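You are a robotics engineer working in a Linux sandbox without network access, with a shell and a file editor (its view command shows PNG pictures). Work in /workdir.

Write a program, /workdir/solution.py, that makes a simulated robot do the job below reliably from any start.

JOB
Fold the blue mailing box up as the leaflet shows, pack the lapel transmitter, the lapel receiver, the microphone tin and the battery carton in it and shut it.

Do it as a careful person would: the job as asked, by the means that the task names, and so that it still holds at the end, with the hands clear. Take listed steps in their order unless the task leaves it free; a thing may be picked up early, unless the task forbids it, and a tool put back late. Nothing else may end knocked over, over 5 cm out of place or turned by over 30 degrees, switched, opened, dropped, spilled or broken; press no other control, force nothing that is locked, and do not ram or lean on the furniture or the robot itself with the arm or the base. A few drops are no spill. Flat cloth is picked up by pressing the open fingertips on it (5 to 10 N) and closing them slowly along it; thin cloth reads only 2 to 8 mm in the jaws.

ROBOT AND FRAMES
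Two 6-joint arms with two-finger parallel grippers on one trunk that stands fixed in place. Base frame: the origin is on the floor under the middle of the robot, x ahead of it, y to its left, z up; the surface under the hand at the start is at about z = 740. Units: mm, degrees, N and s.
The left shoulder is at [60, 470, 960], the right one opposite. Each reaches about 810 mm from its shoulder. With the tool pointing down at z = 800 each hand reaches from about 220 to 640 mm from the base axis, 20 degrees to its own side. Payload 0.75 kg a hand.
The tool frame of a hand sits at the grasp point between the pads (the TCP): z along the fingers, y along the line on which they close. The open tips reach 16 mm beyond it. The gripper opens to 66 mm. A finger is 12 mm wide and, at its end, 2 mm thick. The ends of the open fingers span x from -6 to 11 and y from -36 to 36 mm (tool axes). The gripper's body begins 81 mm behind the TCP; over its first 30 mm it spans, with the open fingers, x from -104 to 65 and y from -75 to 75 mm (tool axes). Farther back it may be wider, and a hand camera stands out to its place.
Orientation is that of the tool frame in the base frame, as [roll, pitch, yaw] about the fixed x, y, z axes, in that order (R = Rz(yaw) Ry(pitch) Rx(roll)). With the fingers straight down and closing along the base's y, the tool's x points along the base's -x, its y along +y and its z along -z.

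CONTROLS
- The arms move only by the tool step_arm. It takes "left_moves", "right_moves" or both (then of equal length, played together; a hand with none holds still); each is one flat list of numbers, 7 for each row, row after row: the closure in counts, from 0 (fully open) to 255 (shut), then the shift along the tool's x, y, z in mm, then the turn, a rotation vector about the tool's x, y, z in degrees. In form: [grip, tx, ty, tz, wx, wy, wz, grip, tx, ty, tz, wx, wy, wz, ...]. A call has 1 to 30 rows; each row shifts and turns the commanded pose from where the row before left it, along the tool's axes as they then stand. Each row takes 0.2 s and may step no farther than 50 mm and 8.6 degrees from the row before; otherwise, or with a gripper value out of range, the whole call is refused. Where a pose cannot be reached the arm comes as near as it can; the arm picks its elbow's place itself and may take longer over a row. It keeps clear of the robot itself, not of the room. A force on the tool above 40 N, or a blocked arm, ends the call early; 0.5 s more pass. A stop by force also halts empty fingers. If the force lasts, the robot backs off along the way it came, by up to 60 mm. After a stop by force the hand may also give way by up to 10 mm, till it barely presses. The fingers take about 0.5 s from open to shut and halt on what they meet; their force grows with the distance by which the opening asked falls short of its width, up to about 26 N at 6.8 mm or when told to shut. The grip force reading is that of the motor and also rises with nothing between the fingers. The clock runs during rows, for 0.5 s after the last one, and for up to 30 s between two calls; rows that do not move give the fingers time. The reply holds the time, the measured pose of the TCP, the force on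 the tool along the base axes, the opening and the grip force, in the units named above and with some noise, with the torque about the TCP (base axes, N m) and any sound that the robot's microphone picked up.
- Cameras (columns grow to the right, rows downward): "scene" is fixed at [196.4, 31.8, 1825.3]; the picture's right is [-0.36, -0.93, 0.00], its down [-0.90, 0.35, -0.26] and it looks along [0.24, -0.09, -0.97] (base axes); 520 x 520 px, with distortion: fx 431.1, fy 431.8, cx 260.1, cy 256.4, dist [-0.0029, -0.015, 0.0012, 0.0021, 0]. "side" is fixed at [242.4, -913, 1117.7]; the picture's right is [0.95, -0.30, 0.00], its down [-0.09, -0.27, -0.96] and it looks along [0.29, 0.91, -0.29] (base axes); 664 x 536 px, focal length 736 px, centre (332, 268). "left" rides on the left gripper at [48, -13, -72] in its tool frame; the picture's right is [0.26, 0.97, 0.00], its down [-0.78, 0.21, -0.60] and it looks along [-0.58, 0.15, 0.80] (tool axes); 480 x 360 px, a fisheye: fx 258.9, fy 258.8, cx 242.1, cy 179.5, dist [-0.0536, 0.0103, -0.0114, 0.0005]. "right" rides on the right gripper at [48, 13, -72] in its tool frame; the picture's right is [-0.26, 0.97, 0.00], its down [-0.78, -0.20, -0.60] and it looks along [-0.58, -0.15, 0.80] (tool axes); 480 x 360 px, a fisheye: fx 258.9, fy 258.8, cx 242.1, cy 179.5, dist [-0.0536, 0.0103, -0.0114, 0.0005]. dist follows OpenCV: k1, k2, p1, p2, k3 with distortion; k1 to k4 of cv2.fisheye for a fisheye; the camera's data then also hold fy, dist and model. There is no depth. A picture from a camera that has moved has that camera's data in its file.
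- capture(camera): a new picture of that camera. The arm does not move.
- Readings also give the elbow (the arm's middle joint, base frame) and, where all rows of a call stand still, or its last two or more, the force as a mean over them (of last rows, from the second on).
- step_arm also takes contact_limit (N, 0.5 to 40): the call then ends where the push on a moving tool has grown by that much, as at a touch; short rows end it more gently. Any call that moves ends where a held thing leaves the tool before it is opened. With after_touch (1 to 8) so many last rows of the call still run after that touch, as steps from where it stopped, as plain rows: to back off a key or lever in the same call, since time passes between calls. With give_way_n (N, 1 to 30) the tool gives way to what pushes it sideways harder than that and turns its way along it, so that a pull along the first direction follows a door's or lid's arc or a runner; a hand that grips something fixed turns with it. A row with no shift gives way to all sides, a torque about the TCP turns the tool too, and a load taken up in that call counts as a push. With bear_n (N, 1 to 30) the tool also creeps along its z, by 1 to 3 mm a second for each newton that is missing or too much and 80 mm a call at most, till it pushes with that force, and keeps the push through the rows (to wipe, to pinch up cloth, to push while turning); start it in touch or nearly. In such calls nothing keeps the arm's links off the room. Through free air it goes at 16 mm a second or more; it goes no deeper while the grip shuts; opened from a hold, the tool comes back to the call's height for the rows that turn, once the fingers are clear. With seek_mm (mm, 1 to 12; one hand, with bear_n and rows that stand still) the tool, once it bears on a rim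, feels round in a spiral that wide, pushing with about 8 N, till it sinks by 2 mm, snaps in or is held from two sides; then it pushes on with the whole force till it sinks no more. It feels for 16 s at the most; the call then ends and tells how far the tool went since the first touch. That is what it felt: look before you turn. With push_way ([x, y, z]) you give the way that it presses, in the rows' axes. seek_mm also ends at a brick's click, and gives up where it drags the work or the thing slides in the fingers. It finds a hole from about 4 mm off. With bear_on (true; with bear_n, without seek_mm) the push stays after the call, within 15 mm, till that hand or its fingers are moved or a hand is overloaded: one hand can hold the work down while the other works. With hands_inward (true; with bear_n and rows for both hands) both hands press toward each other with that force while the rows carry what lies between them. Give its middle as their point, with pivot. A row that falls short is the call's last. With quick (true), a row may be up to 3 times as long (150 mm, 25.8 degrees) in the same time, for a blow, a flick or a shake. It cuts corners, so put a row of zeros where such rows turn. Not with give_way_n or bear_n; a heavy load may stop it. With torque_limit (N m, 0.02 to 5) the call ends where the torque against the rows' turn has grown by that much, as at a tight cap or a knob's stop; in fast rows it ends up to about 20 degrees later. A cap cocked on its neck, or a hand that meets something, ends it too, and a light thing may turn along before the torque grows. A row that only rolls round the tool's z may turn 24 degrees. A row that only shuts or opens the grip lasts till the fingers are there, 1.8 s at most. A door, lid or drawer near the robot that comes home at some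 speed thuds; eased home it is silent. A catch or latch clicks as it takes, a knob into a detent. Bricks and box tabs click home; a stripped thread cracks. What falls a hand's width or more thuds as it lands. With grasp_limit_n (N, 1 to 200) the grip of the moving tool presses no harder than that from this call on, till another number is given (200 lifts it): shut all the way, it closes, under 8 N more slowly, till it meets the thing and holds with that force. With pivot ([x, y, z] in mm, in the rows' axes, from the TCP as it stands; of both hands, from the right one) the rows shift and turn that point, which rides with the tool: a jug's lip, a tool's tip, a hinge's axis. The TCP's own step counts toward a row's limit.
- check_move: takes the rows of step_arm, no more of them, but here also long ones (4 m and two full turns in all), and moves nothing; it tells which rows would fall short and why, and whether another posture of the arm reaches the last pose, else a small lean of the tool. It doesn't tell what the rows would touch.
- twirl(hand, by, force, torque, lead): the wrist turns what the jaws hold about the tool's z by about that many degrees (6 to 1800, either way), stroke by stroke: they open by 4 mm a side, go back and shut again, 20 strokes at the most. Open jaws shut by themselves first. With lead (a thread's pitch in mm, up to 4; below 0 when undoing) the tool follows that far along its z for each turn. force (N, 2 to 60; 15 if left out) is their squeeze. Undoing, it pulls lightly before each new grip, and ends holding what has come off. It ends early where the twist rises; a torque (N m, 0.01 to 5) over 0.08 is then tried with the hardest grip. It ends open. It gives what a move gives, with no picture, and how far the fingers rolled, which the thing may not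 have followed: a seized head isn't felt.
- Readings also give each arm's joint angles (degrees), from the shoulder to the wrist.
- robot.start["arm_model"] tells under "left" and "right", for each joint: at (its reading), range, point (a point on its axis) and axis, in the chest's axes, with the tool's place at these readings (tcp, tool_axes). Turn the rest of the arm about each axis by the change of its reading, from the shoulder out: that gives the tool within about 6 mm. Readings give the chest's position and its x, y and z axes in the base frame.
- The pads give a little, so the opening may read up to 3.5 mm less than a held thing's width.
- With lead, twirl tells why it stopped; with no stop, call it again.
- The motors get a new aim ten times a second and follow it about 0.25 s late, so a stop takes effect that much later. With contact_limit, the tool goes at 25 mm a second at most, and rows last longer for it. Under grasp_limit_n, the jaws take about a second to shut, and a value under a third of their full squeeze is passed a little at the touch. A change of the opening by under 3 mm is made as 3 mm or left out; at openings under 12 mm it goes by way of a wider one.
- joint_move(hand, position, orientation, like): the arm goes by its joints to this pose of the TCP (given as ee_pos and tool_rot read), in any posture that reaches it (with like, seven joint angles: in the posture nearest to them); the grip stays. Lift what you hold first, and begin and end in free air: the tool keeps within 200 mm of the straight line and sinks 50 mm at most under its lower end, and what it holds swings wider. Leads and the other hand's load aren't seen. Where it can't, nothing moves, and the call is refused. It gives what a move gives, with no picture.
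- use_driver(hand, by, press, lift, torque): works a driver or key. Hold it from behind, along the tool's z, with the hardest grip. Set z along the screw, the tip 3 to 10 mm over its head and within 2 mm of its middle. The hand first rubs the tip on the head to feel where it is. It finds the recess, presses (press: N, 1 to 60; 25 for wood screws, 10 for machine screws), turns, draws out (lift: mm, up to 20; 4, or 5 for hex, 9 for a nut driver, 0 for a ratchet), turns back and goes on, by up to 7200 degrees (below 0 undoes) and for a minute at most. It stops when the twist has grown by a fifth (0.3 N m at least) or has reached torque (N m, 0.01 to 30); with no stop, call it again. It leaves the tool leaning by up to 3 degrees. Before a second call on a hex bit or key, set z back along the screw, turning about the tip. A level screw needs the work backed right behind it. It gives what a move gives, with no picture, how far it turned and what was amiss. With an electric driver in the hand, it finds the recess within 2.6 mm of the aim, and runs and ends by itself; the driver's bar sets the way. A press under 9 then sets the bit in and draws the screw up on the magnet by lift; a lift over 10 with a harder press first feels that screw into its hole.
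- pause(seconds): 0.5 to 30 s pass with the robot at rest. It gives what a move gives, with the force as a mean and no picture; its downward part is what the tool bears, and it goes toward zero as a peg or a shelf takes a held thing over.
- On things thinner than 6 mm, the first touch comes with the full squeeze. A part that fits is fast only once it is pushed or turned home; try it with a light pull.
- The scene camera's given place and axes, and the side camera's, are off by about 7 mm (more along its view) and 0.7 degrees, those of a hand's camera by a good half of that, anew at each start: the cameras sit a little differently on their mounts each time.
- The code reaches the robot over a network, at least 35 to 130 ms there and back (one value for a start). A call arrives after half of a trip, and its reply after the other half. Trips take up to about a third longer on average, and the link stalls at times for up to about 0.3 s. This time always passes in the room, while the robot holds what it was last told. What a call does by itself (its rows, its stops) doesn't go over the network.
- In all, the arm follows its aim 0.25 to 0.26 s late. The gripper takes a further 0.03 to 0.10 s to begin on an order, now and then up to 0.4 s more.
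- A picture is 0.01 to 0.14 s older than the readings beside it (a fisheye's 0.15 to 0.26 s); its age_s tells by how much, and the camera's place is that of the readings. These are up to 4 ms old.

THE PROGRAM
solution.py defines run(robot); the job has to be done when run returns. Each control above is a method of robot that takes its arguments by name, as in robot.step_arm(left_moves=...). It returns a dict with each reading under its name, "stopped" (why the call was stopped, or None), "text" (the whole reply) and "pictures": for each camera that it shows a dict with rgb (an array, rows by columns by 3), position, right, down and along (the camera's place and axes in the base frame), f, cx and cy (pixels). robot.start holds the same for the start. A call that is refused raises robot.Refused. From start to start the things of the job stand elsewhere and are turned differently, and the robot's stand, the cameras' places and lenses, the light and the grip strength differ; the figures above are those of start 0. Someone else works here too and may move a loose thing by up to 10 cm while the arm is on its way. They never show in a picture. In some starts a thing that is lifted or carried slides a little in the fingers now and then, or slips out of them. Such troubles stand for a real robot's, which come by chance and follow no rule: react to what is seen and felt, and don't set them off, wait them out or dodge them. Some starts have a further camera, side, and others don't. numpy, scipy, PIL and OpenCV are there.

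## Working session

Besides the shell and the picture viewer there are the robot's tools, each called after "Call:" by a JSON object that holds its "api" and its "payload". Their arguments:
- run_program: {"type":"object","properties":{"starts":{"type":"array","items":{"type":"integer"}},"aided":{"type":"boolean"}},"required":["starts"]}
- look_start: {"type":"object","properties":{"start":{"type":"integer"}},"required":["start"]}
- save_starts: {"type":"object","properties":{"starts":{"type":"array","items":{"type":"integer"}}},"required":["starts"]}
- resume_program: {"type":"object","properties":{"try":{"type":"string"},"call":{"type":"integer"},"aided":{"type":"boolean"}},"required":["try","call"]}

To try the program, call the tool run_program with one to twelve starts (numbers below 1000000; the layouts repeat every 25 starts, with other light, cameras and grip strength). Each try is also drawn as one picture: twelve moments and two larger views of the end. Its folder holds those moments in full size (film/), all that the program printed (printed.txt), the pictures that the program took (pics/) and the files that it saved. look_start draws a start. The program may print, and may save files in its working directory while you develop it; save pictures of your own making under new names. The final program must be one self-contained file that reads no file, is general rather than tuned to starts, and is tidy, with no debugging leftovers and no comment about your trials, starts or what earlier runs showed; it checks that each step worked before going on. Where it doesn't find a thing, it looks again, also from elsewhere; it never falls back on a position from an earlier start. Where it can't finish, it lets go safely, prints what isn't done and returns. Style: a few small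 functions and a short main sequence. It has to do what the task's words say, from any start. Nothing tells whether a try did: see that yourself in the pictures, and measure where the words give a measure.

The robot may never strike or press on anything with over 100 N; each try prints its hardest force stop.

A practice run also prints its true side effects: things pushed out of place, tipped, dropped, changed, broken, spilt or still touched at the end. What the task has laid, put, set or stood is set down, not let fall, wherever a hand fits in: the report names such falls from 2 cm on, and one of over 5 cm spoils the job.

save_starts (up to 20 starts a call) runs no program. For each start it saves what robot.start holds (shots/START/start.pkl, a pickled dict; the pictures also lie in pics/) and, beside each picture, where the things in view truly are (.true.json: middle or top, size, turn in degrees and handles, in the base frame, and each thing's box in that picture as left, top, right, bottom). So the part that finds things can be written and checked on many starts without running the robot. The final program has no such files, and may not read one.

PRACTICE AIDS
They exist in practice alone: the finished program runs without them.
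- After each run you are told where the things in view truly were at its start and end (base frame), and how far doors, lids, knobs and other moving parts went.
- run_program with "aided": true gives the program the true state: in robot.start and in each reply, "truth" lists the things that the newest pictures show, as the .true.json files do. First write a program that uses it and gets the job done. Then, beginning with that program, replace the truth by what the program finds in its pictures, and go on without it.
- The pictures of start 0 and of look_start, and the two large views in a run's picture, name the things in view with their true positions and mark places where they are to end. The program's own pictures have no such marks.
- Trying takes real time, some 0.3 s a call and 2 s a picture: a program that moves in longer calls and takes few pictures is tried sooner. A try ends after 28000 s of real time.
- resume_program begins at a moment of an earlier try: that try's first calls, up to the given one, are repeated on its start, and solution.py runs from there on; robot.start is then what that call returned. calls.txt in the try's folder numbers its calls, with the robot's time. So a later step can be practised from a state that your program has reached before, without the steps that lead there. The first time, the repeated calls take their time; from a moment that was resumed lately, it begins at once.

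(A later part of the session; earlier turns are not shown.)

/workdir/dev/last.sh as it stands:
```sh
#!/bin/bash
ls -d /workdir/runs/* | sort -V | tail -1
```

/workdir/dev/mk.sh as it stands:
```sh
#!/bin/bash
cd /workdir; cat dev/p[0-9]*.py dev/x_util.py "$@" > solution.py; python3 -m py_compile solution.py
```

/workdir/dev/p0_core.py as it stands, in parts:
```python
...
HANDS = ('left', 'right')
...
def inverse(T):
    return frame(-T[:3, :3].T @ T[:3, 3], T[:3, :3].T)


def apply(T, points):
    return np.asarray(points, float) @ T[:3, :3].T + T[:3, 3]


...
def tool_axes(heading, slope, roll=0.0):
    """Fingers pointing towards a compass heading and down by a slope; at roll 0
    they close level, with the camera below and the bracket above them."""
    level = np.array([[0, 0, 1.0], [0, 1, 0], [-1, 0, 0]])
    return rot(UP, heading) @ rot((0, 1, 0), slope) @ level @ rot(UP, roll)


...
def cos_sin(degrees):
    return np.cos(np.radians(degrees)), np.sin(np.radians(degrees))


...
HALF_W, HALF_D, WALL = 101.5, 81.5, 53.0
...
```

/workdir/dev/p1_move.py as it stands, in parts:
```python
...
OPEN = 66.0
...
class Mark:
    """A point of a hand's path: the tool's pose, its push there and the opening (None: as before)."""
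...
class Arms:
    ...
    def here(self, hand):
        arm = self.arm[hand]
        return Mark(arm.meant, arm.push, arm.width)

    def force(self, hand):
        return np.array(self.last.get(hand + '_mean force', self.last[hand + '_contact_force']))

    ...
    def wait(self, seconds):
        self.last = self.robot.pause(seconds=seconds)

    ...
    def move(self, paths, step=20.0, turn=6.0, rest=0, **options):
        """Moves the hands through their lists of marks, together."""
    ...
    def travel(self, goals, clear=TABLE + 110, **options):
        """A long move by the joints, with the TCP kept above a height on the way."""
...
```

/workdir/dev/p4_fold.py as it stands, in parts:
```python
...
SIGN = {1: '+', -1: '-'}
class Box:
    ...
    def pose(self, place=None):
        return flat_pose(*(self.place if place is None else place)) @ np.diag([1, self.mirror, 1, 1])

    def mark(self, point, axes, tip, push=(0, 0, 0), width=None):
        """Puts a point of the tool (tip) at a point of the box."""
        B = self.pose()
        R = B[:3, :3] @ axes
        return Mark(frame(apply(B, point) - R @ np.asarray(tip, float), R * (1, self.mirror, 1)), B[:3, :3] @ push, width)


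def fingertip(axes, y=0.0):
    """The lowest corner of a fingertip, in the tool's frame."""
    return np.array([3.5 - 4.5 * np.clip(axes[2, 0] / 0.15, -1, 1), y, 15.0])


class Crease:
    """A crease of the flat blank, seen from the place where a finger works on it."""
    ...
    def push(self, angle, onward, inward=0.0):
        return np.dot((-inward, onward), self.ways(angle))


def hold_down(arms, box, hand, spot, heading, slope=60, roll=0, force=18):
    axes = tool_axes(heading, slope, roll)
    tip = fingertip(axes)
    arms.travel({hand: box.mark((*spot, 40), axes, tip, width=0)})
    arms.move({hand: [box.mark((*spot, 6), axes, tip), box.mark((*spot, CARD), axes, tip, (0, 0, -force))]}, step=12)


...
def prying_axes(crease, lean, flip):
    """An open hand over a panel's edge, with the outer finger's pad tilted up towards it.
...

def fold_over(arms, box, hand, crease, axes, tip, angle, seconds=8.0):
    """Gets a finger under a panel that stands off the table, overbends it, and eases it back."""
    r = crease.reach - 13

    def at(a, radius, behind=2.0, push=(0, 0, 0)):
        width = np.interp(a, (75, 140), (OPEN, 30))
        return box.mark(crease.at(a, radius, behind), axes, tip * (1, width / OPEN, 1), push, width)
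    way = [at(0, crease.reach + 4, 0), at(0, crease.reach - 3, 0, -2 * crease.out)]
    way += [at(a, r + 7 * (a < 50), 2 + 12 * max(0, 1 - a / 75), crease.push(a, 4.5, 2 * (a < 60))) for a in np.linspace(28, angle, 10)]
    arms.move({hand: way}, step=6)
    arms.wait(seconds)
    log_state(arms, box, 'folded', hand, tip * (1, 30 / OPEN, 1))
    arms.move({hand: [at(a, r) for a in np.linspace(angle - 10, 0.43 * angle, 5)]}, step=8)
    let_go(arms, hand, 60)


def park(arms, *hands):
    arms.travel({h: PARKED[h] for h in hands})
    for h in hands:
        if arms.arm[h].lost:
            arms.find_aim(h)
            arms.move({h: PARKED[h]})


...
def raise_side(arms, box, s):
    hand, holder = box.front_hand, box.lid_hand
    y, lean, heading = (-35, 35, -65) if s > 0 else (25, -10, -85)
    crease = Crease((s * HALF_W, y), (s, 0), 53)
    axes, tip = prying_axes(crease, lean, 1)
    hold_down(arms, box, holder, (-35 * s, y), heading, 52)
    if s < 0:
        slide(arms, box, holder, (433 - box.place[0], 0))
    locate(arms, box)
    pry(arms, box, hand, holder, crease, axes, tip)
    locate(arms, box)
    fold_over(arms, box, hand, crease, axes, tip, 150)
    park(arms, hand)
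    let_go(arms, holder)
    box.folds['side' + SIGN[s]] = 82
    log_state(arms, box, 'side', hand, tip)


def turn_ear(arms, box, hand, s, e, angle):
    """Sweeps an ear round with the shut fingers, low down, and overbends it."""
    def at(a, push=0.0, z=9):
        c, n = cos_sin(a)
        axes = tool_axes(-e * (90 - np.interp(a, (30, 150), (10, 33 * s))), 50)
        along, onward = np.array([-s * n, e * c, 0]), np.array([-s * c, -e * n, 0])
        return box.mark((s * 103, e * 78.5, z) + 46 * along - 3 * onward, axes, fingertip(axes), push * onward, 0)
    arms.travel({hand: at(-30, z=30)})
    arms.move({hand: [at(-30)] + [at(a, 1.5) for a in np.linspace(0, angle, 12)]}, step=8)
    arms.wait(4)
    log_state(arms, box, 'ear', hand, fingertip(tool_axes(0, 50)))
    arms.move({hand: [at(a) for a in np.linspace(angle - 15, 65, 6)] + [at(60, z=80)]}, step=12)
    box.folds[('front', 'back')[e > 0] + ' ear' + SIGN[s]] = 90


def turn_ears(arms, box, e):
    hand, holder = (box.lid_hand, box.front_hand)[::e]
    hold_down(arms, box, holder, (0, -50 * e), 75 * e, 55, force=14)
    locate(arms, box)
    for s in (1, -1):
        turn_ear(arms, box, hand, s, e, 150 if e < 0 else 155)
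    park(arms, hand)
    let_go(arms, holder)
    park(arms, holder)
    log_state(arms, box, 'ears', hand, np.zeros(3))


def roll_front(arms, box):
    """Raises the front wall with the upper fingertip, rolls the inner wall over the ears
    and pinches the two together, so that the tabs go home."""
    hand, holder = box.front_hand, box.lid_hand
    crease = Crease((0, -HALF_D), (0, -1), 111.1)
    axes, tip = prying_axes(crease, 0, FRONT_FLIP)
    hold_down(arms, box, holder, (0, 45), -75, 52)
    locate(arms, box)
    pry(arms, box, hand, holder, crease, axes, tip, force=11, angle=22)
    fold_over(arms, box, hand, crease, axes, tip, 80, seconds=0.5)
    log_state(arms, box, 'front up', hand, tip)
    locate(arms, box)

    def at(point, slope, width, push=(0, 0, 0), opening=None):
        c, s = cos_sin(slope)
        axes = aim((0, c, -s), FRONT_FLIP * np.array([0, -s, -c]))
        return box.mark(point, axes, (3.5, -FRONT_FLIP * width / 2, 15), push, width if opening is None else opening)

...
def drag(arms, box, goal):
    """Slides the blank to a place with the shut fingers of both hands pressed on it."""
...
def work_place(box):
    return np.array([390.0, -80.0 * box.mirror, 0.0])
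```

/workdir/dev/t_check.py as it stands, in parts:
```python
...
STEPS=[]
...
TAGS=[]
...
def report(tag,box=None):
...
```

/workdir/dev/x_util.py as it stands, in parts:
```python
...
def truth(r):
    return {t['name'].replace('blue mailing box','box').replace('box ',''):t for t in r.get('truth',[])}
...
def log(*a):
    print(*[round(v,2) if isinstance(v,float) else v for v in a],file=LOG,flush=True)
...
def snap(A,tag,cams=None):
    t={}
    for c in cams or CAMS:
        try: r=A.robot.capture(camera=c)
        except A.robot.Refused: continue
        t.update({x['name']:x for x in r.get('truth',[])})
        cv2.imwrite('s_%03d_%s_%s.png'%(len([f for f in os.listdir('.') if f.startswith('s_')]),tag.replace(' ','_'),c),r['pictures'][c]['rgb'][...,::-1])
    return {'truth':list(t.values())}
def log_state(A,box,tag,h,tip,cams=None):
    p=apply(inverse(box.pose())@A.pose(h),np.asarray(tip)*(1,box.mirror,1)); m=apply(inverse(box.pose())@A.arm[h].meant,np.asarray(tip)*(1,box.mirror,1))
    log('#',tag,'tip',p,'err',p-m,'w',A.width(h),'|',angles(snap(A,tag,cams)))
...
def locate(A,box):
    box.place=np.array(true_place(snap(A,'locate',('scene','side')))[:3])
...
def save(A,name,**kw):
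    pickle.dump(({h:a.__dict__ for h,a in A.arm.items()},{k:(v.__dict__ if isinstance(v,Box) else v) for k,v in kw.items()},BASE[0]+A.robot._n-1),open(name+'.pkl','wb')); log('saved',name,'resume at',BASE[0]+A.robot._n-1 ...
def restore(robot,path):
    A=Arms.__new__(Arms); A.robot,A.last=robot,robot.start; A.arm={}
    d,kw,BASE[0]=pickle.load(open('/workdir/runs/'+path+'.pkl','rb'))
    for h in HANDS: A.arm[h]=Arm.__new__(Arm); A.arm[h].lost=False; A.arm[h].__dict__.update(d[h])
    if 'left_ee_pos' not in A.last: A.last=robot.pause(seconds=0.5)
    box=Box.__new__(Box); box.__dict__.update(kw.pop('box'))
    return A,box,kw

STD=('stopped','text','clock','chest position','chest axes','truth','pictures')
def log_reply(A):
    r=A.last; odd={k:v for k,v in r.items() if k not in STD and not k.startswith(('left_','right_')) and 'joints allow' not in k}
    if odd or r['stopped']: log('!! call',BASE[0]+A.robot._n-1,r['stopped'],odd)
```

```bash
cd /workdir; R=$(dev/last.sh); echo $R; cat $R/log.txt
```

```text
/workdir/runs/029_start10
# at edge tip [-152.3   22.7    2.1] err [ 2.2 -2.3  2.1] w 65.9 | [420.0, -83.0] -1.0 Rside=82
# pried tip [-146.9   23.7   24.9] err [ 2.7 -1.3  1.3] w 65.9 | [420.0, -83.0] -2.0 Lside=26 Rside=82
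# released tip [-162.5   23.8    5.8] err [ 0.  -1.2 -0.2] w 65.9 | [420.0, -83.0] -2.0 Lside=9 Rside=82
# folded tip [-68.4  26.9  25.5] err [-0.5  1.9  2.4] w 29.8 | [426.0, -81.0] -3.0 LBear=-14 LFear=-14 Lside=141 Rside=82
# side tip [-147.4 -329.1  173.7] err [ 0.3 -0.3 -1.3] w 65.9 | [426.0, -81.0] -3.0 Lside=84 Rside=82
# p tip [-168.6  519.4  188.1] err [-2.1  1.4 -1.9] w 0.0 | [426.0, -81.0] -3.0 Lside=84
# p tip [-139.4 -363.3  189.2] err [-0.7 -1.7 -0.8] w 65.9 | [426.0, -81.0] -3.0 Lside=84
saved near resume at 86
# ear tip [ 78.  -37.9  11.8] err [0.6 2.3 2.8] w 0.0 | [427.0, -83.0] -3.0 Lside=84 RFear=157 Rside=78
# ear tip [-79.6 -39.5   9.9] err [-2.2  0.7  0.9] w 0.0 | [427.0, -83.0] -3.0 LFear=161 Lside=79 RFear=91 Rside=78
# ears tip [-140.9 -366.9  188.4] err [-2.3 -0.4 -1.6] w 0.0 | [428.0, -84.0] -3.0 LFear=93 Lside=79 RFear=91
# ear tip [81.9 38.2 12.2] err [1.  0.1 3.2] w 0.0 | [428.0, -83.0] -3.0 LFear=93 Lside=79 RBear=162 RFear=91 Rside=77
# ear tip [-84.7  37.    9. ] err [-3.8 -1.   0. ] w 0.0 | [429.0, -83.0] -3.0 LBear=166 LFear=93 Lside=79 RBear=94 RFear=91 Rside=77
# ears tip [-187.6  518.9  188.1] err [-3.2  3.6 -1.9] w 0.0 | [429.0, -83.0] -3.0 LFear=93 Lside=79 RFear=91
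saved ears resume at 122
# at edge tip [  -1.1 -190.9    1.9] err [-1.1  1.7  1.9] w 65.9 | [429.0, -83.0] -3.0 LBear=96 LFear=93 Lside=79 RBear=94 RFear=91 Rside=77
# pried tip [  -0.1 -181.2   43.8] err [-0.1  3.7  1.8] w 65.9 | [429.0, -83.0] -3.0 Fw=13 inw=10 LBear=96 LFear=93 Lside=79 RBear=94 RFear=91 Rside=77 wtop=11
# released tip [  -0.1 -199.1    5.6] err [-0.1  1.5 -0.4] w 65.9 | [430.0, -83.0] -3.0 LBear=96 LFear=93 Lside=79 RBear=94 RFear=91 Rside=77
# folded tip [  0.1 -80.4 104. ] err [0.1 4.  2.1] w 63.4 | [430.0, -83.0] -3.0 Fw=76 inw=6 LBear=96 LFear=93 Lside=79 RBear=94 RFear=91 Rside=77 wtop=7
# front up tip [   0.4 -163.3  114.3] err [ 0.4  0.3 -0.8] w 65.9 | [430.0, -83.0] -3.0 Fw=37 LBear=96 LFear=93 Lside=79 RBear=94 RFear=91 Rside=77
# upright tip [  0.8 -85.9  99.5] err [0.8 2.  1.3] w 48.5 | [430.0, -83.0] -3.0 Fw=85 inw=4 LBear=96 LFear=93 Lside=79 RBear=94 RFear=91 Rside=77 wtop=4
# rolled tip [ -0.2 -49.9  88.9] err [-0.2  3.   0.3] w 48.6 | [430.0, -83.0] -3.0 Fw=96 inw=13 LBear=96 LFear=125 Lside=77 RBear=94 RFear=121 Rside=76 wtop=23
# rolled tip [  0.1 -37.5  67. ] err [0.1 1.2 6.4] w 49.0 | [430.0, -83.0] -3.0 Fw=95 inw=28 LBear=96 LFear=117 Lside=78 RBear=94 RFear=117 Rside=78 wtop=46
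!! call 153 stopped in row 5 (right hand): the force on the tool passed its limit at 40 N (the readings are from after the stop); the commanded pose is now the measured one {'stops so far': '1, the hardest at 40 N', 'stopped in row 5 (right hand)': 'the force on the tool passed its limit at 40 N (the readings are from after the stop); the commanded pose is now the measured one'}
# rolled tip [  1.2 -40.4  64.4] err [0. 0. 0.] w 41.0 | [431.0, -83.0] -2.0 Fw=94 inw=40 LBear=96 LFear=116 Lside=78 RBear=94 RFear=117 Rside=78 wtop=40
!! call 156 stopped in row 10 (right hand): the force on the tool passed its limit at 40 N (the readings are from after the stop); the commanded pose is now the measured one {'stops so far': '2, the hardest at 40 N', 'stopped in row 10 (right hand)': 'the force on the tool passed its limit at 40 N (the readings are from after the stop); the commanded pose is now the measured one'}
# rolled tip [  9.5 -42.2  63.7] err [0. 0. 0.] w 32.0 | [437.0, -72.0] -2.0 Fw=92 inw=38 LBear=96 LFear=114 Lside=79 RBear=93 RFear=115 Rside=78 wtop=45
!! call 159 None {'stops so far': '2, the hardest at 40 N'}
# rolled tip [  9.8 -44.8  63. ] err [ 9.8 28.6 46.5] w 12.2 | [437.0, -71.0] -2.0 Fw=93 inw=34 LBear=96 LFear=110 Lside=80 RBear=93 RFear=111 Rside=80 wtop=48
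!! call 162 None {'stops so far': '2, the hardest at 40 N'}
# pinched tip [ 10.1 -51.5  61.5] err [10.1 26.6 45. ] w 0.0 | [437.0, -71.0] -2.0 Fw=93 inw=30 LBear=96 LFear=113 Lside=82 RBear=93 RFear=114 Rside=81 wtop=53
!! call 165 None {'stops so far': '2, the hardest at 40 N'}
!! call 166 None {'stops so far': '2, the hardest at 40 N'}
!! call 167 None {'stops so far': '2, the hardest at 40 N'}
!! call 169 None {'stops so far': '2, the hardest at 40 N'}
!! call 170 None {'stops so far': '2, the hardest at 40 N'}
!! call 171 None {'stops so far': '2, the hardest at 40 N'}
# front tip [-146.  -401.   174.3] err [-2.5 -3.2 -0.7] w 30.1 | [435.0, -60.0] -3.0 Fw=54 inw=19 LFear=86 Lside=83 RFear=86 wtop=31
saved front resume at 173
```

```bash
cd /workdir; sed -i "s/STD=('stopped',/STD=('stops so far','stopped',/; s/if odd or r\['stopped'\]: log('!! call',BASE\[0\]+A.robot._n-1,r\['stopped'\],odd)/if odd or r['stopped']: log('!! call',BASE[0]+A.robot._n-1,str(odd)[:130])/" dev/x_util.py; cat > dev/e2.py <<'E'
def run(robot):
    A,box,_=restore(robot,'026_start10/far')
    crease=Crease((HALF_W,-35),(1,0),53); axes,tip=prying_axes(crease,35,1); hand='right'
    hold_down(A,box,'left',(-35,-35),-65,52); locate(A,box); held=A.here('left')
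    def at(a,radius=42,behind=2.0,push=(0,0,0)):
        width = np.interp(a, (75, 140), (OPEN, 30))
        return box.mark(crease.at(a, radius, behind), axes, tip * (1, width / OPEN, 1), push, width)
    A.travel({hand:at(50)})
    for top in (150,158,166,174):
        aa=np.linspace(70,top,8)
        A.move({hand:[at(a,push=crease.push(a,5.5)) for a in aa],'left':[Mark(held.pose,held.push+(3,0,0))]},step=6,rest=2)
        log_state(A,box,'to %d'%top,hand,tip*(1,30/66,1)); log('F',A.force(hand)); A.wait(8)
        log_state(A,box,'held',hand,tip*(1,30/66,1),('scene','side'))
        A.move({hand:[at(a) for a in np.linspace(top-10,65,6)],'left':held},step=8,rest=1)
        log_state(A,box,'back',hand,tip); locate(A,box)
E
dev/mk.sh dev/e2.py
```

```text
(no output)
```

Call:
{"api": "resume_program", "payload": {"try": "026_start10", "call": 56, "aided": true}}

```text
start 10: the program ran to its end; ended at 193 s after 41 calls; force stops 0; side effects: lapel box is still touched; picture: runs/030_start10/film.png
truly, at the start (base frame, mm): blue mailing box middle [388.0, -31.0, 741.0], turned 1.0 degrees; lapel transmitter middle [514.0, -312.0, 750.0], turned -90.0 degrees; blue mailing box inside top [388.0, -30.0, 743.0], turned 1.0 degrees; lapel receiver middle [383.0, -343.0, 750.0], turned -22.0 degrees; microphone tin middle [565.0, 422.0, 749.0], turned -160.0 degrees; battery carton middle [548.0, 304.0, 748.0], turned 34.0 degrees; blue mailing box front wall middle [389.0, -140.0, 741.0], turned to -0.0 degrees (shut 90.0, open 0.0); blue mailing box left lid wing middle [268.0, 182.0, 741.0], turned to 0.0 degrees (shut 90.0, open 0.0); blue mailing box lid middle [385.0, 180.0, 741.0], turned to 0.0 degrees (shut 90.0, open 0.0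); blue mailing box back wall middle [387.0, 77.0, 741.0], turned to -0.0 degrees (shut 90.0, open 0.0); blue mailing box wall top middle [390.0, -170.0, 741.0], turned to -0.0 degrees (shut 90.0, open 0.0); blue mailing box left back ear middle [259.0, 74.0, 741.0], turned to 0.0 degrees (shut 90.0, open 0.0); blue mailing box left front ear middle [261.0, -141.0, 741.0], turned to -0.0 degrees (shut 90.0, open 0.0); blue mailing box inner wall middle [390.0, -199.0, 741.0], turned to -0.0 degrees (shut 90.0, open 0.0); blue mailing box left side middle [260.0, -33.0, 741.0], turned to 0.0 degrees (shut 90.0, open 0.0); blue mailing box lid flap middle [384.0, 278.0, 741.0], turned to 0.0 degrees (shut 90.0, open 0.0)
truly, at the end (base frame, mm): blue mailing box middle [397.0, -75.0, 741.0], turned -2.0 degrees; lapel transmitter middle [514.0, -312.0, 750.0], turned -90.0 degrees; blue mailing box inside top [397.0, -73.0, 743.0], turned -2.0 degrees; lapel receiver middle [383.0, -343.0, 750.0], turned -22.0 degrees; microphone tin middle [565.0, 422.0, 749.0], turned -160.0 degrees; battery carton middle [548.0, 304.0, 748.0], turned 34.0 degrees; blue mailing box right side middle [496.0, -78.0, 768.0], turned to 95.2 degrees (shut 90.0, open 0.0); blue mailing box right front ear middle [511.0, -180.0, 769.0], turned to -37.2 degrees (shut 90.0, open 0.0); blue mailing box front wall middle [394.0, -183.0, 742.0], turned to 0.0 degrees (shut 90.0, open 0.0); blue mailing box left side middle [269.0, -71.0, 742.0], turned to 0.1 degrees (shut 90.0, open 0.0); blue mailing box wall top middle [393.0, -213.0, 742.0], turned to -0.0 degrees (shut 90.0, open 0.0); blue mailing box left front ear middle [266.0, -179.0, 742.0], turned to 0.0 degrees (shut 90.0, open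 0.0); blue mailing box inner wall middle [392.0, -242.0, 742.0], turned to -0.0 degrees (shut 90.0, open 0.0); blue mailing box back wall middle [401.0, 33.0, 741.0], turned to 0.0 degrees (shut 90.0, open 0.0); blue mailing box right back ear middle [519.0, 22.0, 770.0], turned to -41.1 degrees (shut 90.0, open 0.0); blue mailing box left back ear middle [273.0, 36.0, 742.0], turned to 0.1 degrees (shut 90.0, open 0.0)
truly, parts that move: blue mailing box front wall turns from 90 (shut) to 0 (open) degrees: -0 at the start, -0 to -0 on the way, 0 at the end; blue mailing box left lid wing turns from 90 (shut) to 0 (open) degrees: 0 at the start, 0 to 0 on the way, 0 at the end; blue mailing box lid turns from 90 (shut) to 0 (open) degrees: 0 at the start, 0 to 0 on the way, 0 at the end; blue mailing box back wall turns from 90 (shut) to 0 (open) degrees: -0 at the start, -0 to -0 on the way, 0 at the end; blue mailing box wall top turns from 90 (shut) to 0 (open) degrees: -0 at the start, -0 to -0 on the way, -0 at the end; blue mailing box left back ear turns from 90 (shut) to 0 (open) degrees: 0 at the start, 0 to 0.1 on the way, 0.1 at the end; blue mailing box left front ear turns from 90 (shut) to 0 (open) degrees: -0 at the start, -0 to -0 on the way, 0 at the end; blue mailing box inner wall turns from 90 (shut) to 0 (open) degrees: -0 at the start, -0 to -0 on the way, -0 at the end
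```

```bash
cd /workdir; R=$(dev/last.sh); echo $R; cat $R/log.txt
```

```text
/workdir/runs/030_start10
# to 150 tip [ 69.4 -33.   30.2] err [3.3 2.  6.1] w 30.6 | [396.0, -74.0] -2.0 RBear=-17 RFear=-17 Rside=143
F [ 6.3  1.3 11.6]
# held tip [ 68.1 -33.4  28.5] err [2.  1.6 4.5] w 31.0 | [396.0, -74.0] -2.0 RBear=-26 RFear=-26 Rside=146
# back tip [121.  -34.   39.5] err [-0.1  1.   0.9] w 65.8 | [397.0, -74.0] -2.0 RBear=-10 RFear=-10 Rside=86
# to 158 tip [ 68.2 -32.9  26.9] err [4.9 2.1 8. ] w 29.4 | [397.0, -74.0] -2.0 RBear=-28 RFear=-28 Rside=147
F [ 5.   0.1 13.8]
# held tip [ 66.8 -32.8  25.1] err [3.5 2.2 6.2] w 29.8 | [397.0, -74.0] -2.0 RBear=-42 RFear=-42 Rside=150
# back tip [120.2 -34.7  38.6] err [-0.8  0.3  0. ] w 65.9 | [397.0, -75.0] -2.0 RBear=-20 RFear=-20 Rside=89
# to 166 tip [ 66.3 -32.6  23.1] err [5.1 2.4 9.7] w 30.6 | [397.0, -75.0] -2.0 RBear=-50 RFear=-50 Rside=153
F [ 4.8 -0.2 15.1]
# held tip [ 64.3 -33.   19.4] err [3.1 2.  6. ] w 31.0 | [397.0, -75.0] -2.0 RBear=-71 RFear=-67 Rside=159
# back tip [120.5 -35.1  39.1] err [-0.5 -0.1  0.6] w 65.8 | [397.0, -75.0] -2.0 RBear=-39 RFear=-37 Rside=95
# to 174 tip [ 64.8 -32.7  19. ] err [ 4.9  2.3 11.3] w 29.0 | [397.0, -75.0] -2.0 RBear=-72 RFear=-66 Rside=159
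F [ 2.3 -2.1 18.1]
# held tip [ 64.9 -32.6  18.9] err [ 5.   2.4 11.2] w 29.1 | [397.0, -75.0] -2.0 RBear=-72 RFear=-66 Rside=159
# back tip [120.7 -35.5  38.3] err [-0.3 -0.5 -0.2] w 65.9 | [397.0, -75.0] -2.0 RBear=-41 RFear=-37 Rside=95
```

```bash
cd /workdir; python3 - <<'E'
s=open('dev/p4_fold.py').read()
s=s.replace("def fold_over(arms, box, hand, crease, axes, tip, angle, seconds=8.0):","def fold_over(arms, box, hand, holder, crease, axes, tip, angle, seconds=8.0):")
s=s.replace("    r = crease.reach - 13\n","    r, held = crease.reach - 12, arms.here(holder)\n")
s=s.replace("crease.push(a, 4.5, 2 * (a < 60))) for a in np.linspace(28, angle, 10)]\n    arms.move({hand: way}, step=6)",
 "crease.push(a, 3.5 + a / 75, 2 * (a < 60))) for a in np.linspace(28, angle, 10)]\n    arms.move({hand: way, holder: [Mark(held.pose, held.push - 0.7 * m.push * (1, 1, 0)) for m in way]}, step=6)")
s=s.replace("for a in np.linspace(angle - 10, 0.43 * angle, 5)]}, step=8)","for a in np.linspace(angle - 10, 0.43 * angle, 5)], holder: held}, step=8)")
s=s.replace("fold_over(arms, box, hand, crease, axes, tip, 150)","fold_over(arms, box, hand, holder, crease, axes, tip, 164)")
s=s.replace("fold_over(arms, box, hand, crease, axes, tip, 80","fold_over(arms, box, hand, holder, crease, axes, tip, 80")
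s=s.replace("at(-30, z=30)","at(-62, z=30)").replace("[at(-30)] + [at(a, 1.5) for a in np.linspace(0, angle, 12)]","[at(-62)] + [at(a, 1.5) for a in np.linspace(-45, angle, 14)]")
s=s.replace("turn_ear(arms, box, hand, s, e, 150 if e < 0 else 155)","turn_ear(arms, box, hand, s, e, 143)")
s=s.replace("box.folds['side' + SIGN[s]] = 82","box.folds.update({'side' + SIGN[s]: 92, 'front ear' + SIGN[s]: -30, 'back ear' + SIGN[s]: -30})")
s=s.replace("(433 - box.place[0], 0)","(440 - box.place[0], 0)")
open('dev/p4_fold.py','w').write(s)
E
cat > dev/c1.py <<'E'
TAGS+=['side','ear']
drag(A,box,work_place(box)); report('drag',box)
raise_side(A,box,1); raise_side(A,box,-1);  park(A,*HANDS); STEPS.clear(); box.place[0]=428
turn_ears(A,box,-1)
turn_ears(A,box,1)
E
python3 dev/t_check.py dev/c1.py
cat > dev/e2.py <<'E'
def run(robot):
    A,box,_=restore(robot,'026_start10/dragged')
    raise_side(A,box,1); raise_side(A,box,-1); park(A,*HANDS); save(A,'near',box=box)
    turn_ears(A,box,-1); turn_ears(A,box,1); save(A,'ears',box=box)
    roll_front(A,box); save(A,'front',box=box)
E
dev/mk.sh dev/e2.py
```

```text
drag: rows 59 hands (114, 16)
   left  spare 170 q2max  35 q4    0..  11 q5   24..  64 q6  -29..   8 jump   4 | body z  63 plate 126 leaflet 189 card  61
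   right spare 150 q2max  37 q4    0..  10 q5   27..  64 q6  -27..   8 jump   4 | body z  63 plate 130 leaflet 188 card  61
side: rows 139 hands (28, 93)
   left  spare  74 q2max  54 q4    0..   4 q5   18..  64 q6   -5..   8 jump   4 | body z  30 plate  80 leaflet 219 card  28
   right spare  45 q2max  60 q4    0..  48 q5   54..  73 q6    8.. 107 jump   6 | body z  23 plate 161 leaflet  38 card  16
side: rows 137 hands (17, 89)
   left  spare  36 q2max  63 q4    2..  42 q5   28..  46 q6  -68..  -4 jump   7 | body z  30 plate 107 leaflet  99 card  21
   right spare 131 q2max  40 q4  -17..   0 q5   29..  64 q6  -29..   8 jump   4 | body z  66 plate  36 leaflet 215 card  24
ear: rows 75 hands (49, 74)
   left  spare  89 q2max  51 q4    0..  35 q5   25..  64 q6  -54..   8 jump   4 | body z  34 plate 161 leaflet 150 card  30
   right spare  87 q2max  52 q4    0..  79 q5   16..  64 q6 -112..   8 jump   6 | body z  33 plate 161 leaflet  29 card  31
ear: rows 54 hands (51, 0)
   left  spare  90 q2max  51 q4   35..  35 q5   25..  25 q6  -54.. -54 jump   0 | body z  34 plate 164 leaflet 150 card  30
   right spare 173 q2max  40 q4   53.. 122 q5   19..  52 q6 -159.. -94 jump  17 | body z  33 plate  23 leaflet 103 card  31
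ear: rows 131 hands (49, 130)
   left  spare  17 q2max  68 q4    0..  52 q5   20..  64 q6  -82..   8 jump   7 | body z  33 plate 161 leaflet  29 card  30
   right spare 183 q2max  39 q4    0..  78 q5   23..  64 q6 -134..   8 jump   7 | body z  33 plate 121 leaflet 150 card  28
ear: rows 54 hands (51, 0)
   left  spare  70 q2max  55 q4   29.. 112 q5   13..  55 q6 -131.. -39 jump  19 | body z  33 plate  23 leaflet 103 card  31
   right spare 197 q2max  36 q4   69..  69 q5   23..  23 q6 -103..-103 jump   0 | body z  34 plate 164 leaflet 150 card  28
```

Call:
{"api": "resume_program", "payload": {"try": "026_start10", "call": 35, "aided": true}}

```text
start 10: the program ran to its end; ended at 342 s after 136 calls; force stops 0; side effects: none; picture: runs/031_start10/film.png
truly, at the start (base frame, mm): blue mailing box middle [388.0, -31.0, 741.0], turned 1.0 degrees; lapel transmitter middle [514.0, -312.0, 750.0], turned -90.0 degrees; blue mailing box inside top [388.0, -30.0, 743.0], turned 1.0 degrees; lapel receiver middle [383.0, -343.0, 750.0], turned -22.0 degrees; microphone tin middle [565.0, 422.0, 749.0], turned -160.0 degrees; battery carton middle [548.0, 304.0, 748.0], turned 34.0 degrees; blue mailing box front wall middle [389.0, -140.0, 741.0], turned to -0.0 degrees (shut 90.0, open 0.0); blue mailing box left lid wing middle [268.0, 182.0, 741.0], turned to 0.0 degrees (shut 90.0, open 0.0); blue mailing box lid middle [385.0, 180.0, 741.0], turned to 0.0 degrees (shut 90.0, open 0.0); blue mailing box back wall middle [387.0, 77.0, 741.0], turned to -0.0 degrees (shut 90.0, open 0.0); blue mailing box wall top middle [390.0, -170.0, 741.0], turned to -0.0 degrees (shut 90.0, open 0.0); blue mailing box left back ear middle [259.0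, 74.0, 741.0], turned to 0.0 degrees (shut 90.0, open 0.0); blue mailing box left front ear middle [261.0, -141.0, 741.0], turned to -0.0 degrees (shut 90.0, open 0.0); blue mailing box inner wall middle [390.0, -199.0, 741.0], turned to -0.0 degrees (shut 90.0, open 0.0); blue mailing box left side middle [260.0, -33.0, 741.0], turned to 0.0 degrees (shut 90.0, open 0.0); blue mailing box lid flap middle [384.0, 278.0, 741.0], turned to 0.0 degrees (shut 90.0, open 0.0)
truly, at the end (base frame, mm): blue mailing box middle [433.0, -87.0, 741.0], turned -2.0 degrees; lapel transmitter middle [514.0, -312.0, 750.0], turned -90.0 degrees; blue mailing box inside top [433.0, -85.0, 743.0], turned -2.0 degrees; lapel receiver middle [383.0, -343.0, 750.0], turned -22.0 degrees; microphone tin middle [565.0, 422.0, 749.0], turned -160.0 degrees; battery carton middle [548.0, 304.0, 748.0], turned 34.0 degrees; blue mailing box inner wall middle [429.0, -254.0, 742.0], turned to -0.0 degrees (shut 90.0, open 0.0); blue mailing box wall top middle [429.0, -225.0, 742.0], turned to -0.1 degrees (shut 90.0, open 0.0); blue mailing box left front ear middle [357.0, -163.0, 770.0], turned to 90.0 degrees (shut 90.0, open 0.0); blue mailing box lid flap middle [442.0, 223.0, 742.0], turned to 0.1 degrees (shut 90.0, open 0.0); blue mailing box front wall middle [430.0, -195.0, 742.0], turned to 0.1 degrees (shut 90.0, open 0.0); blue mailing box left lid wing middle [322.0, 131.0, 742.0], turned to 0.2 degrees (shut 90.0, open 0.0); blue mailing box right front ear middle [507.0, -168.0, 771.0], turned to 88.3 degrees (shut 90.0, open 0.0); blue mailing box left side middle [330.0, -84.0, 768.0], turned to 86.0 degrees (shut 90.0, open 0.0); blue mailing box lid middle [439.0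, 124.0, 742.0], turned to -0.0 degrees (shut 90.0, open 0.0)
truly, parts that move: blue mailing box front wall turns from 90 (shut) to 0 (open) degrees: -0 at the start, -0 to 12.9 on the way, 0.1 at the end; blue mailing box left lid wing turns from 90 (shut) to 0 (open) degrees: 0 at the start, 0 to 0.3 on the way, 0.2 at the end; blue mailing box lid turns from 90 (shut) to 0 (open) degrees: 0 at the start, -0.4 to 0.1 on the way, -0 at the end; blue mailing box back wall turns from 90 (shut) to 0 (open) degrees: -0 at the start, -0.1 to 0.4 on the way, 0 at the end; blue mailing box wall top turns from 90 (shut) to 0 (open) degrees: -0 at the start, -0.2 to 11.2 on the way, -0.1 at the end; blue mailing box left back ear turns from 90 (shut) to 0 (open) degrees: 0 at the start, -74.4 to 155.6 on the way, 90.2 at the end; blue mailing box left front ear turns from 90 (shut) to 0 (open) degrees: -0 at the start, -74.4 to 155.8 on the way, 90 at the end; blue mailing box inner wall turns from 90 (shut) to 0 (open) degrees: -0 at the start, -0 to 10.2 on the way, -0 at the end
```

```bash
cd /workdir; R=$(dev/last.sh); echo $R; cat $R/log.txt
```

```text
/workdir/runs/031_start10
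# at edge tip [155.4 -34.3   2.9] err [0.9 0.7 2.9] w 66.1 | [396.0, -72.0] -1.0 
# pried tip [150.  -37.   25.2] err [ 0.4 -2.   1.6] w 65.9 | [395.0, -73.0] -2.0 Rside=25
# released tip [163.2 -35.2   6.6] err [ 0.7 -0.2  0.6] w 65.9 | [395.0, -73.0] -2.0 Rside=7
# folded tip [ 70.4 -34.1  23.6] err [7.7 0.9 9. ] w 29.8 | [395.0, -73.0] -2.0 RBear=-40 RFear=-40 Rside=150
# side tip [-110.9 -337.6  173.4] err [ 2.4  0.2 -1.6] w 65.6 | [396.0, -73.0] -2.0 RBear=-18 RFear=-18 Rside=88
# at edge tip [-152.5   23.8    2. ] err [ 2.  -1.2  2. ] w 65.9 | [424.0, -83.0] -1.0 RBear=-18 RFear=-18 Rside=88
# pried tip [-147.1   24.1   26.6] err [ 2.5 -0.9  2.9] w 65.9 | [425.0, -83.0] -1.0 Lside=28 RBear=-18 RFear=-18 Rside=88
# released tip [-163.2   24.5    7.2] err [-0.7 -0.5  1.2] w 65.6 | [425.0, -83.0] -1.0 Lside=9 RBear=-18 RFear=-18 Rside=88
# folded tip [-61.1  26.9  18. ] err [1.5 1.9 3.5] w 30.6 | [427.0, -83.0] -2.0 LBear=-74 LFear=-74 Lside=160 RBear=-18 RFear=-18 Rside=88
# side tip [-154.3 -327.9  172.5] err [ 0.3  0.2 -2.5] w 65.6 | [429.0, -83.0] -2.0 LBear=-41 Lside=94 RBear=-18 RFear=-18 Rside=88
saved near resume at 81
# ear tip [ 74.2 -39.9  11.3] err [1.3 3.7 2.3] w 0.0 | [429.0, -84.0] -2.0 LBear=-41 Lside=94 RBear=-18 RFear=153 Rside=83
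# ear tip [-75.  -42.4   8.4] err [-2.1  1.1 -0.6] w 0.0 | [429.0, -84.0] -2.0 LBear=-41 LFear=156 Lside=89 RBear=-18 RFear=88 Rside=83
# ears tip [-146.8 -362.2  188.5] err [ 0.8 -1.4 -1.5] w 0.0 | [430.0, -85.0] -2.0 LFear=90 Lside=89 RFear=88
!! call 106 {'left hand out of reach, approached as far as the arm can': 'row 21 (row 21: joint 2 at its end (1 is at the shoulder); short by 
!! call 107 {'left hand out of reach, approached as far as the arm can': 'row 4 (row 4: joint 2 at its end (1 is at the shoulder); short by 8.
# ear tip [141.5  95.7  69.8] err [-0.1 -0.4 -0.3] w 0.0 | [430.0, -84.0] -2.0 LFear=90 Lside=89 RBear=-18 RFear=88 Rside=83
# ear tip [-73.5  36.8  20.1] err [-0.5 -6.7 11.1] w 0.0 | [430.0, -84.0] -2.0 LBear=156 LFear=90 Lside=86 RFear=88 Rside=83
# ears tip [-181.1  521.5  187.8] err [-4.6  2.8 -2.2] w 0.0 | [431.0, -84.0] -2.0 LFear=90 Lside=86 RFear=88
saved ears resume at 122
# at edge tip [   1.5 -192.     1.9] err [1.5 0.6 1.9] w 65.9 | [431.0, -86.0] -2.0 LBear=90 LFear=90 Lside=86 RBear=-17 RFear=88 Rside=83
# pried tip [   2.6 -182.    44.4] err [2.6 2.8 2.4] w 65.9 | [432.0, -86.0] -2.0 Fw=13 inw=10 LBear=90 LFear=90 Lside=86 RBear=-17 RFear=88 Rside=83 wtop=11
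# released tip [   0.7 -199.     7.5] err [0.7 1.6 1.5] w 65.9 | [432.0, -86.0] -2.0 LBear=90 LFear=90 Lside=86 RBear=-17 RFear=88 Rside=83
# folded tip [ -3.  -76.3 106.2] err [-3.   8.3  3.4] w 63.0 | [432.0, -86.0] -2.0 LBear=90 LFear=90 Lside=86 RBear=-17 RFear=88 Rside=83
# front up tip [   0.4 -164.4  115.5] err [ 0.4  0.  -0.1] w 65.9 | [432.0, -86.0] -2.0 LBear=90 LFear=90 Lside=86 RBear=-17 RFear=88 Rside=83
# upright tip [ -0.7 -83.1 100.2] err [-0.7  4.8  2.1] w 48.8 | [432.0, -86.0] -2.0 LBear=90 LFear=90 Lside=86 RBear=-17 RFear=88 Rside=83
# rolled tip [ -5.1 -48.2  84.8] err [-5.1  4.8 -3.8] w 48.8 | [432.0, -86.0] -2.0 LBear=90 LFear=90 Lside=86 RBear=-17 RFear=88 Rside=83
# rolled tip [ -2.7 -40.4  53.4] err [-2.7 -1.7 -7.2] w 48.8 | [432.0, -86.0] -2.0 LBear=90 LFear=90 Lside=86 RBear=-17 RFear=88 Rside=83
# rolled tip [ -3.8 -48.9  24.3] err [-3.8 -1.5 -6.8] w 35.8 | [432.0, -86.0] -2.0 LBear=90 LFear=90 Lside=86 RBear=-17 RFear=88 Rside=83
# rolled tip [ -4.3 -65.1  12.6] err [-4.3  1.8 -5.3] w 16.3 | [432.0, -86.0] -2.0 LBear=90 LFear=90 Lside=86 RBear=-17 RFear=88 Rside=83
# rolled tip [ -7.4 -69.9   7.8] err [-7.4  3.5 -8.7] w 8.6 | [432.0, -86.0] -2.0 LBear=90 LFear=90 Lside=86 RBear=-17 RFear=88 Rside=83
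# pinched tip [ -7.7 -74.8   8.1] err [-7.7  3.3 -8.4] w 0.0 | [432.0, -86.0] -2.0 LBear=90 LFear=90 Lside=86 RBear=-17 RFear=88 Rside=83
# front tip [-153.1 -393.8  172.6] err [ 0.1 -1.7 -2.4] w 30.1 | [433.0, -87.0] -2.0 LFear=90 Lside=86 RFear=88
saved front resume at 171
```

```bash
cd /workdir; cat > dev/e2.py <<'E'
def run(robot):
    A,box,_=restore(robot,'031_start10/near'); hand='right'; e=-1
    hold_down(A, box, 'left', (0, -50 * e), 75 * e, 55, force=14); locate(A,box)
    for s in (1,-1):
        def at(a, push=0.0, z=9 if s>0 else 5):
            c, n = cos_sin(a)
            axes = tool_axes(-e * (90 - np.interp(a, (30, 150), (10, 33 * s))), 50)
            along, onward = np.array([-s * n, e * c, 0]), np.array([-s * c, -e * n, 0])
            return box.mark((s * 103, e * 78.5, z) + 46 * along - 3 * onward, axes, fingertip(axes), push * onward, 0)
        def st(tag):
            t=truth(snap(A,tag)); n='right' if s>0 else 'left'
            log(tag,'side',t.get(n+' side',{}).get('now'),'ear',t.get(n+' front ear',{}).get('now'),apply(inverse(box.pose())@A.pose(hand),(8,0,15)))
        A.travel({hand: at(-62, z=30)}); A.move({hand:at(-62)}); st('down')
        for a in (-40,-15,10,35,60,80,100,115,130,143):
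            A.move({hand:[at(a-10,1.5),at(a,1.5)]},step=8); st('a%d'%a)
        A.wait(4); st('held')
        for a in (128,110,90,65):
            A.move({hand:at(a)},step=8); st('back%d'%a)
        A.move({hand:at(60,z=80)}); st('up')
E
dev/mk.sh dev/e2.py
```

```text
(no output)
```

Call:
{"api": "resume_program", "payload": {"try": "031_start10", "call": 81, "aided": true}}

```text
start 10: the program ran to its end; ended at 236 s after 74 calls; force stops 0; side effects: lapel box is still touched; picture: runs/032_start10/film.png
truly, at the start (base frame, mm): blue mailing box middle [388.0, -31.0, 741.0], turned 1.0 degrees; lapel transmitter middle [514.0, -312.0, 750.0], turned -90.0 degrees; blue mailing box inside top [388.0, -30.0, 743.0], turned 1.0 degrees; lapel receiver middle [383.0, -343.0, 750.0], turned -22.0 degrees; microphone tin middle [565.0, 422.0, 749.0], turned -160.0 degrees; battery carton middle [548.0, 304.0, 748.0], turned 34.0 degrees; blue mailing box front wall middle [389.0, -140.0, 741.0], turned to -0.0 degrees (shut 90.0, open 0.0); blue mailing box left lid wing middle [268.0, 182.0, 741.0], turned to 0.0 degrees (shut 90.0, open 0.0); blue mailing box lid middle [385.0, 180.0, 741.0], turned to 0.0 degrees (shut 90.0, open 0.0); blue mailing box back wall middle [387.0, 77.0, 741.0], turned to -0.0 degrees (shut 90.0, open 0.0); blue mailing box wall top middle [390.0, -170.0, 741.0], turned to -0.0 degrees (shut 90.0, open 0.0); blue mailing box left back ear middle [259.0, 74.0, 741.0], turned to 0.0 degrees (shut 90.0, open 0.0); blue mailing box left front ear middle [261.0, -141.0, 741.0], turned to -0.0 degrees (shut 90.0, open 0.0); blue mailing box inner wall middle [390.0, -199.0, 741.0], turned to -0.0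 degrees (shut 90.0, open 0.0); blue mailing box left side middle [260.0, -33.0, 741.0], turned to 0.0 degrees (shut 90.0, open 0.0); blue mailing box lid flap middle [384.0, 278.0, 741.0], turned to 0.0 degrees (shut 90.0, open 0.0)
truly, at the end (base frame, mm): blue mailing box middle [429.0, -84.0, 741.0], turned -2.0 degrees; lapel transmitter middle [514.0, -312.0, 750.0], turned -90.0 degrees; blue mailing box inside top [429.0, -83.0, 743.0], turned -2.0 degrees; lapel receiver middle [383.0, -343.0, 750.0], turned -22.0 degrees; microphone tin middle [565.0, 422.0, 749.0], turned -160.0 degrees; battery carton middle [548.0, 304.0, 748.0], turned 34.0 degrees; blue mailing box back wall middle [433.0, 24.0, 742.0], turned to 0.3 degrees (shut 90.0, open 0.0); blue mailing box left front ear middle [355.0, -160.0, 768.0], turned to 89.9 degrees (shut 90.0, open 0.0); blue mailing box left side middle [328.0, -81.0, 768.0], turned to 90.4 degrees (shut 90.0, open 0.0); blue mailing box front wall middle [426.0, -193.0, 741.0], turned to -0.0 degrees (shut 90.0, open 0.0); blue mailing box wall top middle [425.0, -223.0, 742.0], turned to 0.3 degrees (shut 90.0, open 0.0); blue mailing box right side middle [534.0, -88.0, 768.0], turned to 83.2 degrees (shut 90.0, open 0.0); blue mailing box left back ear middle [312.0, 20.0, 768.0], turned to -41.3 degrees (shut 90.0, open 0.0); blue mailing box inner wall middle [424.0, -252.0, 742.0], turned to 0.0 degrees (shut 90.0, open 0.0); blue mailing box right back ear middle [546.0, 18.0, 767.0], turned to -17.5 degrees (shut 90.0, open 0.0); blue mailing box right front ear middle [502.0, -166.0, 771.0], turned to 88.8 degrees (shut 90.0, open 0.0)
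truly, parts that move: blue mailing box front wall turns from 90 (shut) to 0 (open) degrees: -0 at the start, -0.1 to 0.2 on the way, -0 at the end; blue mailing box left lid wing turns from 90 (shut) to 0 (open) degrees: 0 at the start, 0 to 0.3 on the way, 0.3 at the end; blue mailing box lid turns from 90 (shut) to 0 (open) degrees: 0 at the start, -0.4 to 0.1 on the way, -0.4 at the end; blue mailing box back wall turns from 90 (shut) to 0 (open) degrees: -0 at the start, -0.1 to 0.3 on the way, 0.3 at the end; blue mailing box wall top turns from 90 (shut) to 0 (open) degrees: -0 at the start, -0 to 0.3 on the way, 0.3 at the end; blue mailing box left back ear turns from 90 (shut) to 0 (open) degrees: 0 at the start, -74.4 to 0.2 on the way, -41.3 at the end; blue mailing box left front ear turns from 90 (shut) to 0 (open) degrees: -0 at the start, -74.4 to 155.1 on the way, 89.9 at the end; blue mailing box inner wall turns from 90 (shut) to 0 (open) degrees: -0 at the start, -0 to -0 on the way, 0 at the end
```

```bash
cd /workdir; R=$(dev/last.sh); echo $R; cat $R/log.txt
```

```text
/workdir/runs/032_start10
down side 87.5 ear -10.6 [146.4 -92.7  11.5]
a-40 side 87.5 ear -7.6 [ 135.1 -111.5    8.6]
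a-15 side 88.0 ear 6.6 [ 117.7 -120.6    9. ]
a10 side 91.8 ear 22.4 [  97.2 -122.8    9.9]
a35 side 93.9 ear 31.2 [  85.2 -122.7   12.4]
a60 side 92.1 ear 66.1 [  65.  -102.6   10. ]
a80 side 88.5 ear 89.4 [ 58.5 -87.2  10.4]
a100 side 85.7 ear 111.7 [ 58.6 -70.   13. ]
a115 side 84.9 ear 125.6 [ 60.7 -58.9  10.9]
a130 side 83.9 ear 139.8 [ 66.4 -48.7  11.6]
a143 side 83.2 ear 151.8 [ 74.  -41.6  11.7]
held side 83.2 ear 153.5 [ 74.9 -41.2  12. ]
back128 side 83.2 ear 136.5 [ 64.9 -50.7  10.6]
back110 side 83.2 ear 117.7 [ 60.2 -65.7  10.3]
back90 side 83.2 ear 97.9 [ 57.8 -80.8  10. ]
back65 side 83.2 ear 88.8 [ 63.4 -99.8   9.7]
up side 83.2 ear 88.8 [  65.3 -102.6   79.8]
down side 91.7 ear -28.3 [-142.6  -96.4    6.5]
a-40 side 92.0 ear -17.2 [-132.2 -111.5    6.2]
a-15 side 92.1 ear 1.6 [-114.1 -121.6    6.2]
a10 side 92.6 ear 20.7 [ -94.9 -123.1    6.1]
a35 side 92.7 ear 41.3 [ -77.6 -117.2    6.5]
a60 side 92.1 ear 67.6 [ -63.6 -103.1    6.6]
a80 side 91.9 ear 88.1 [-57.8 -88.8   7. ]
a100 side 91.9 ear 109.3 [-57.8 -73.1   5.1]
a115 side 91.1 ear 125.9 [-60.5 -61.1   6.1]
a130 side 90.5 ear 141.1 [-66.5 -50.4   5.9]
a143 side 90.4 ear 155.1 [-74.3 -42.4   5.3]
held side 90.4 ear 155.1 [-73.9 -42.    5.4]
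back128 side 90.4 ear 136.9 [-63.9 -52.5   5.1]
back110 side 90.4 ear 120.6 [-59.4 -64.8   4.9]
back90 side 90.4 ear 98.0 [-56.4 -81.3   5.7]
back65 side 90.4 ear 89.9 [ -61.9 -100.     5.5]
up side 90.4 ear 89.9 [ -64.5 -104.8   79.9]
```

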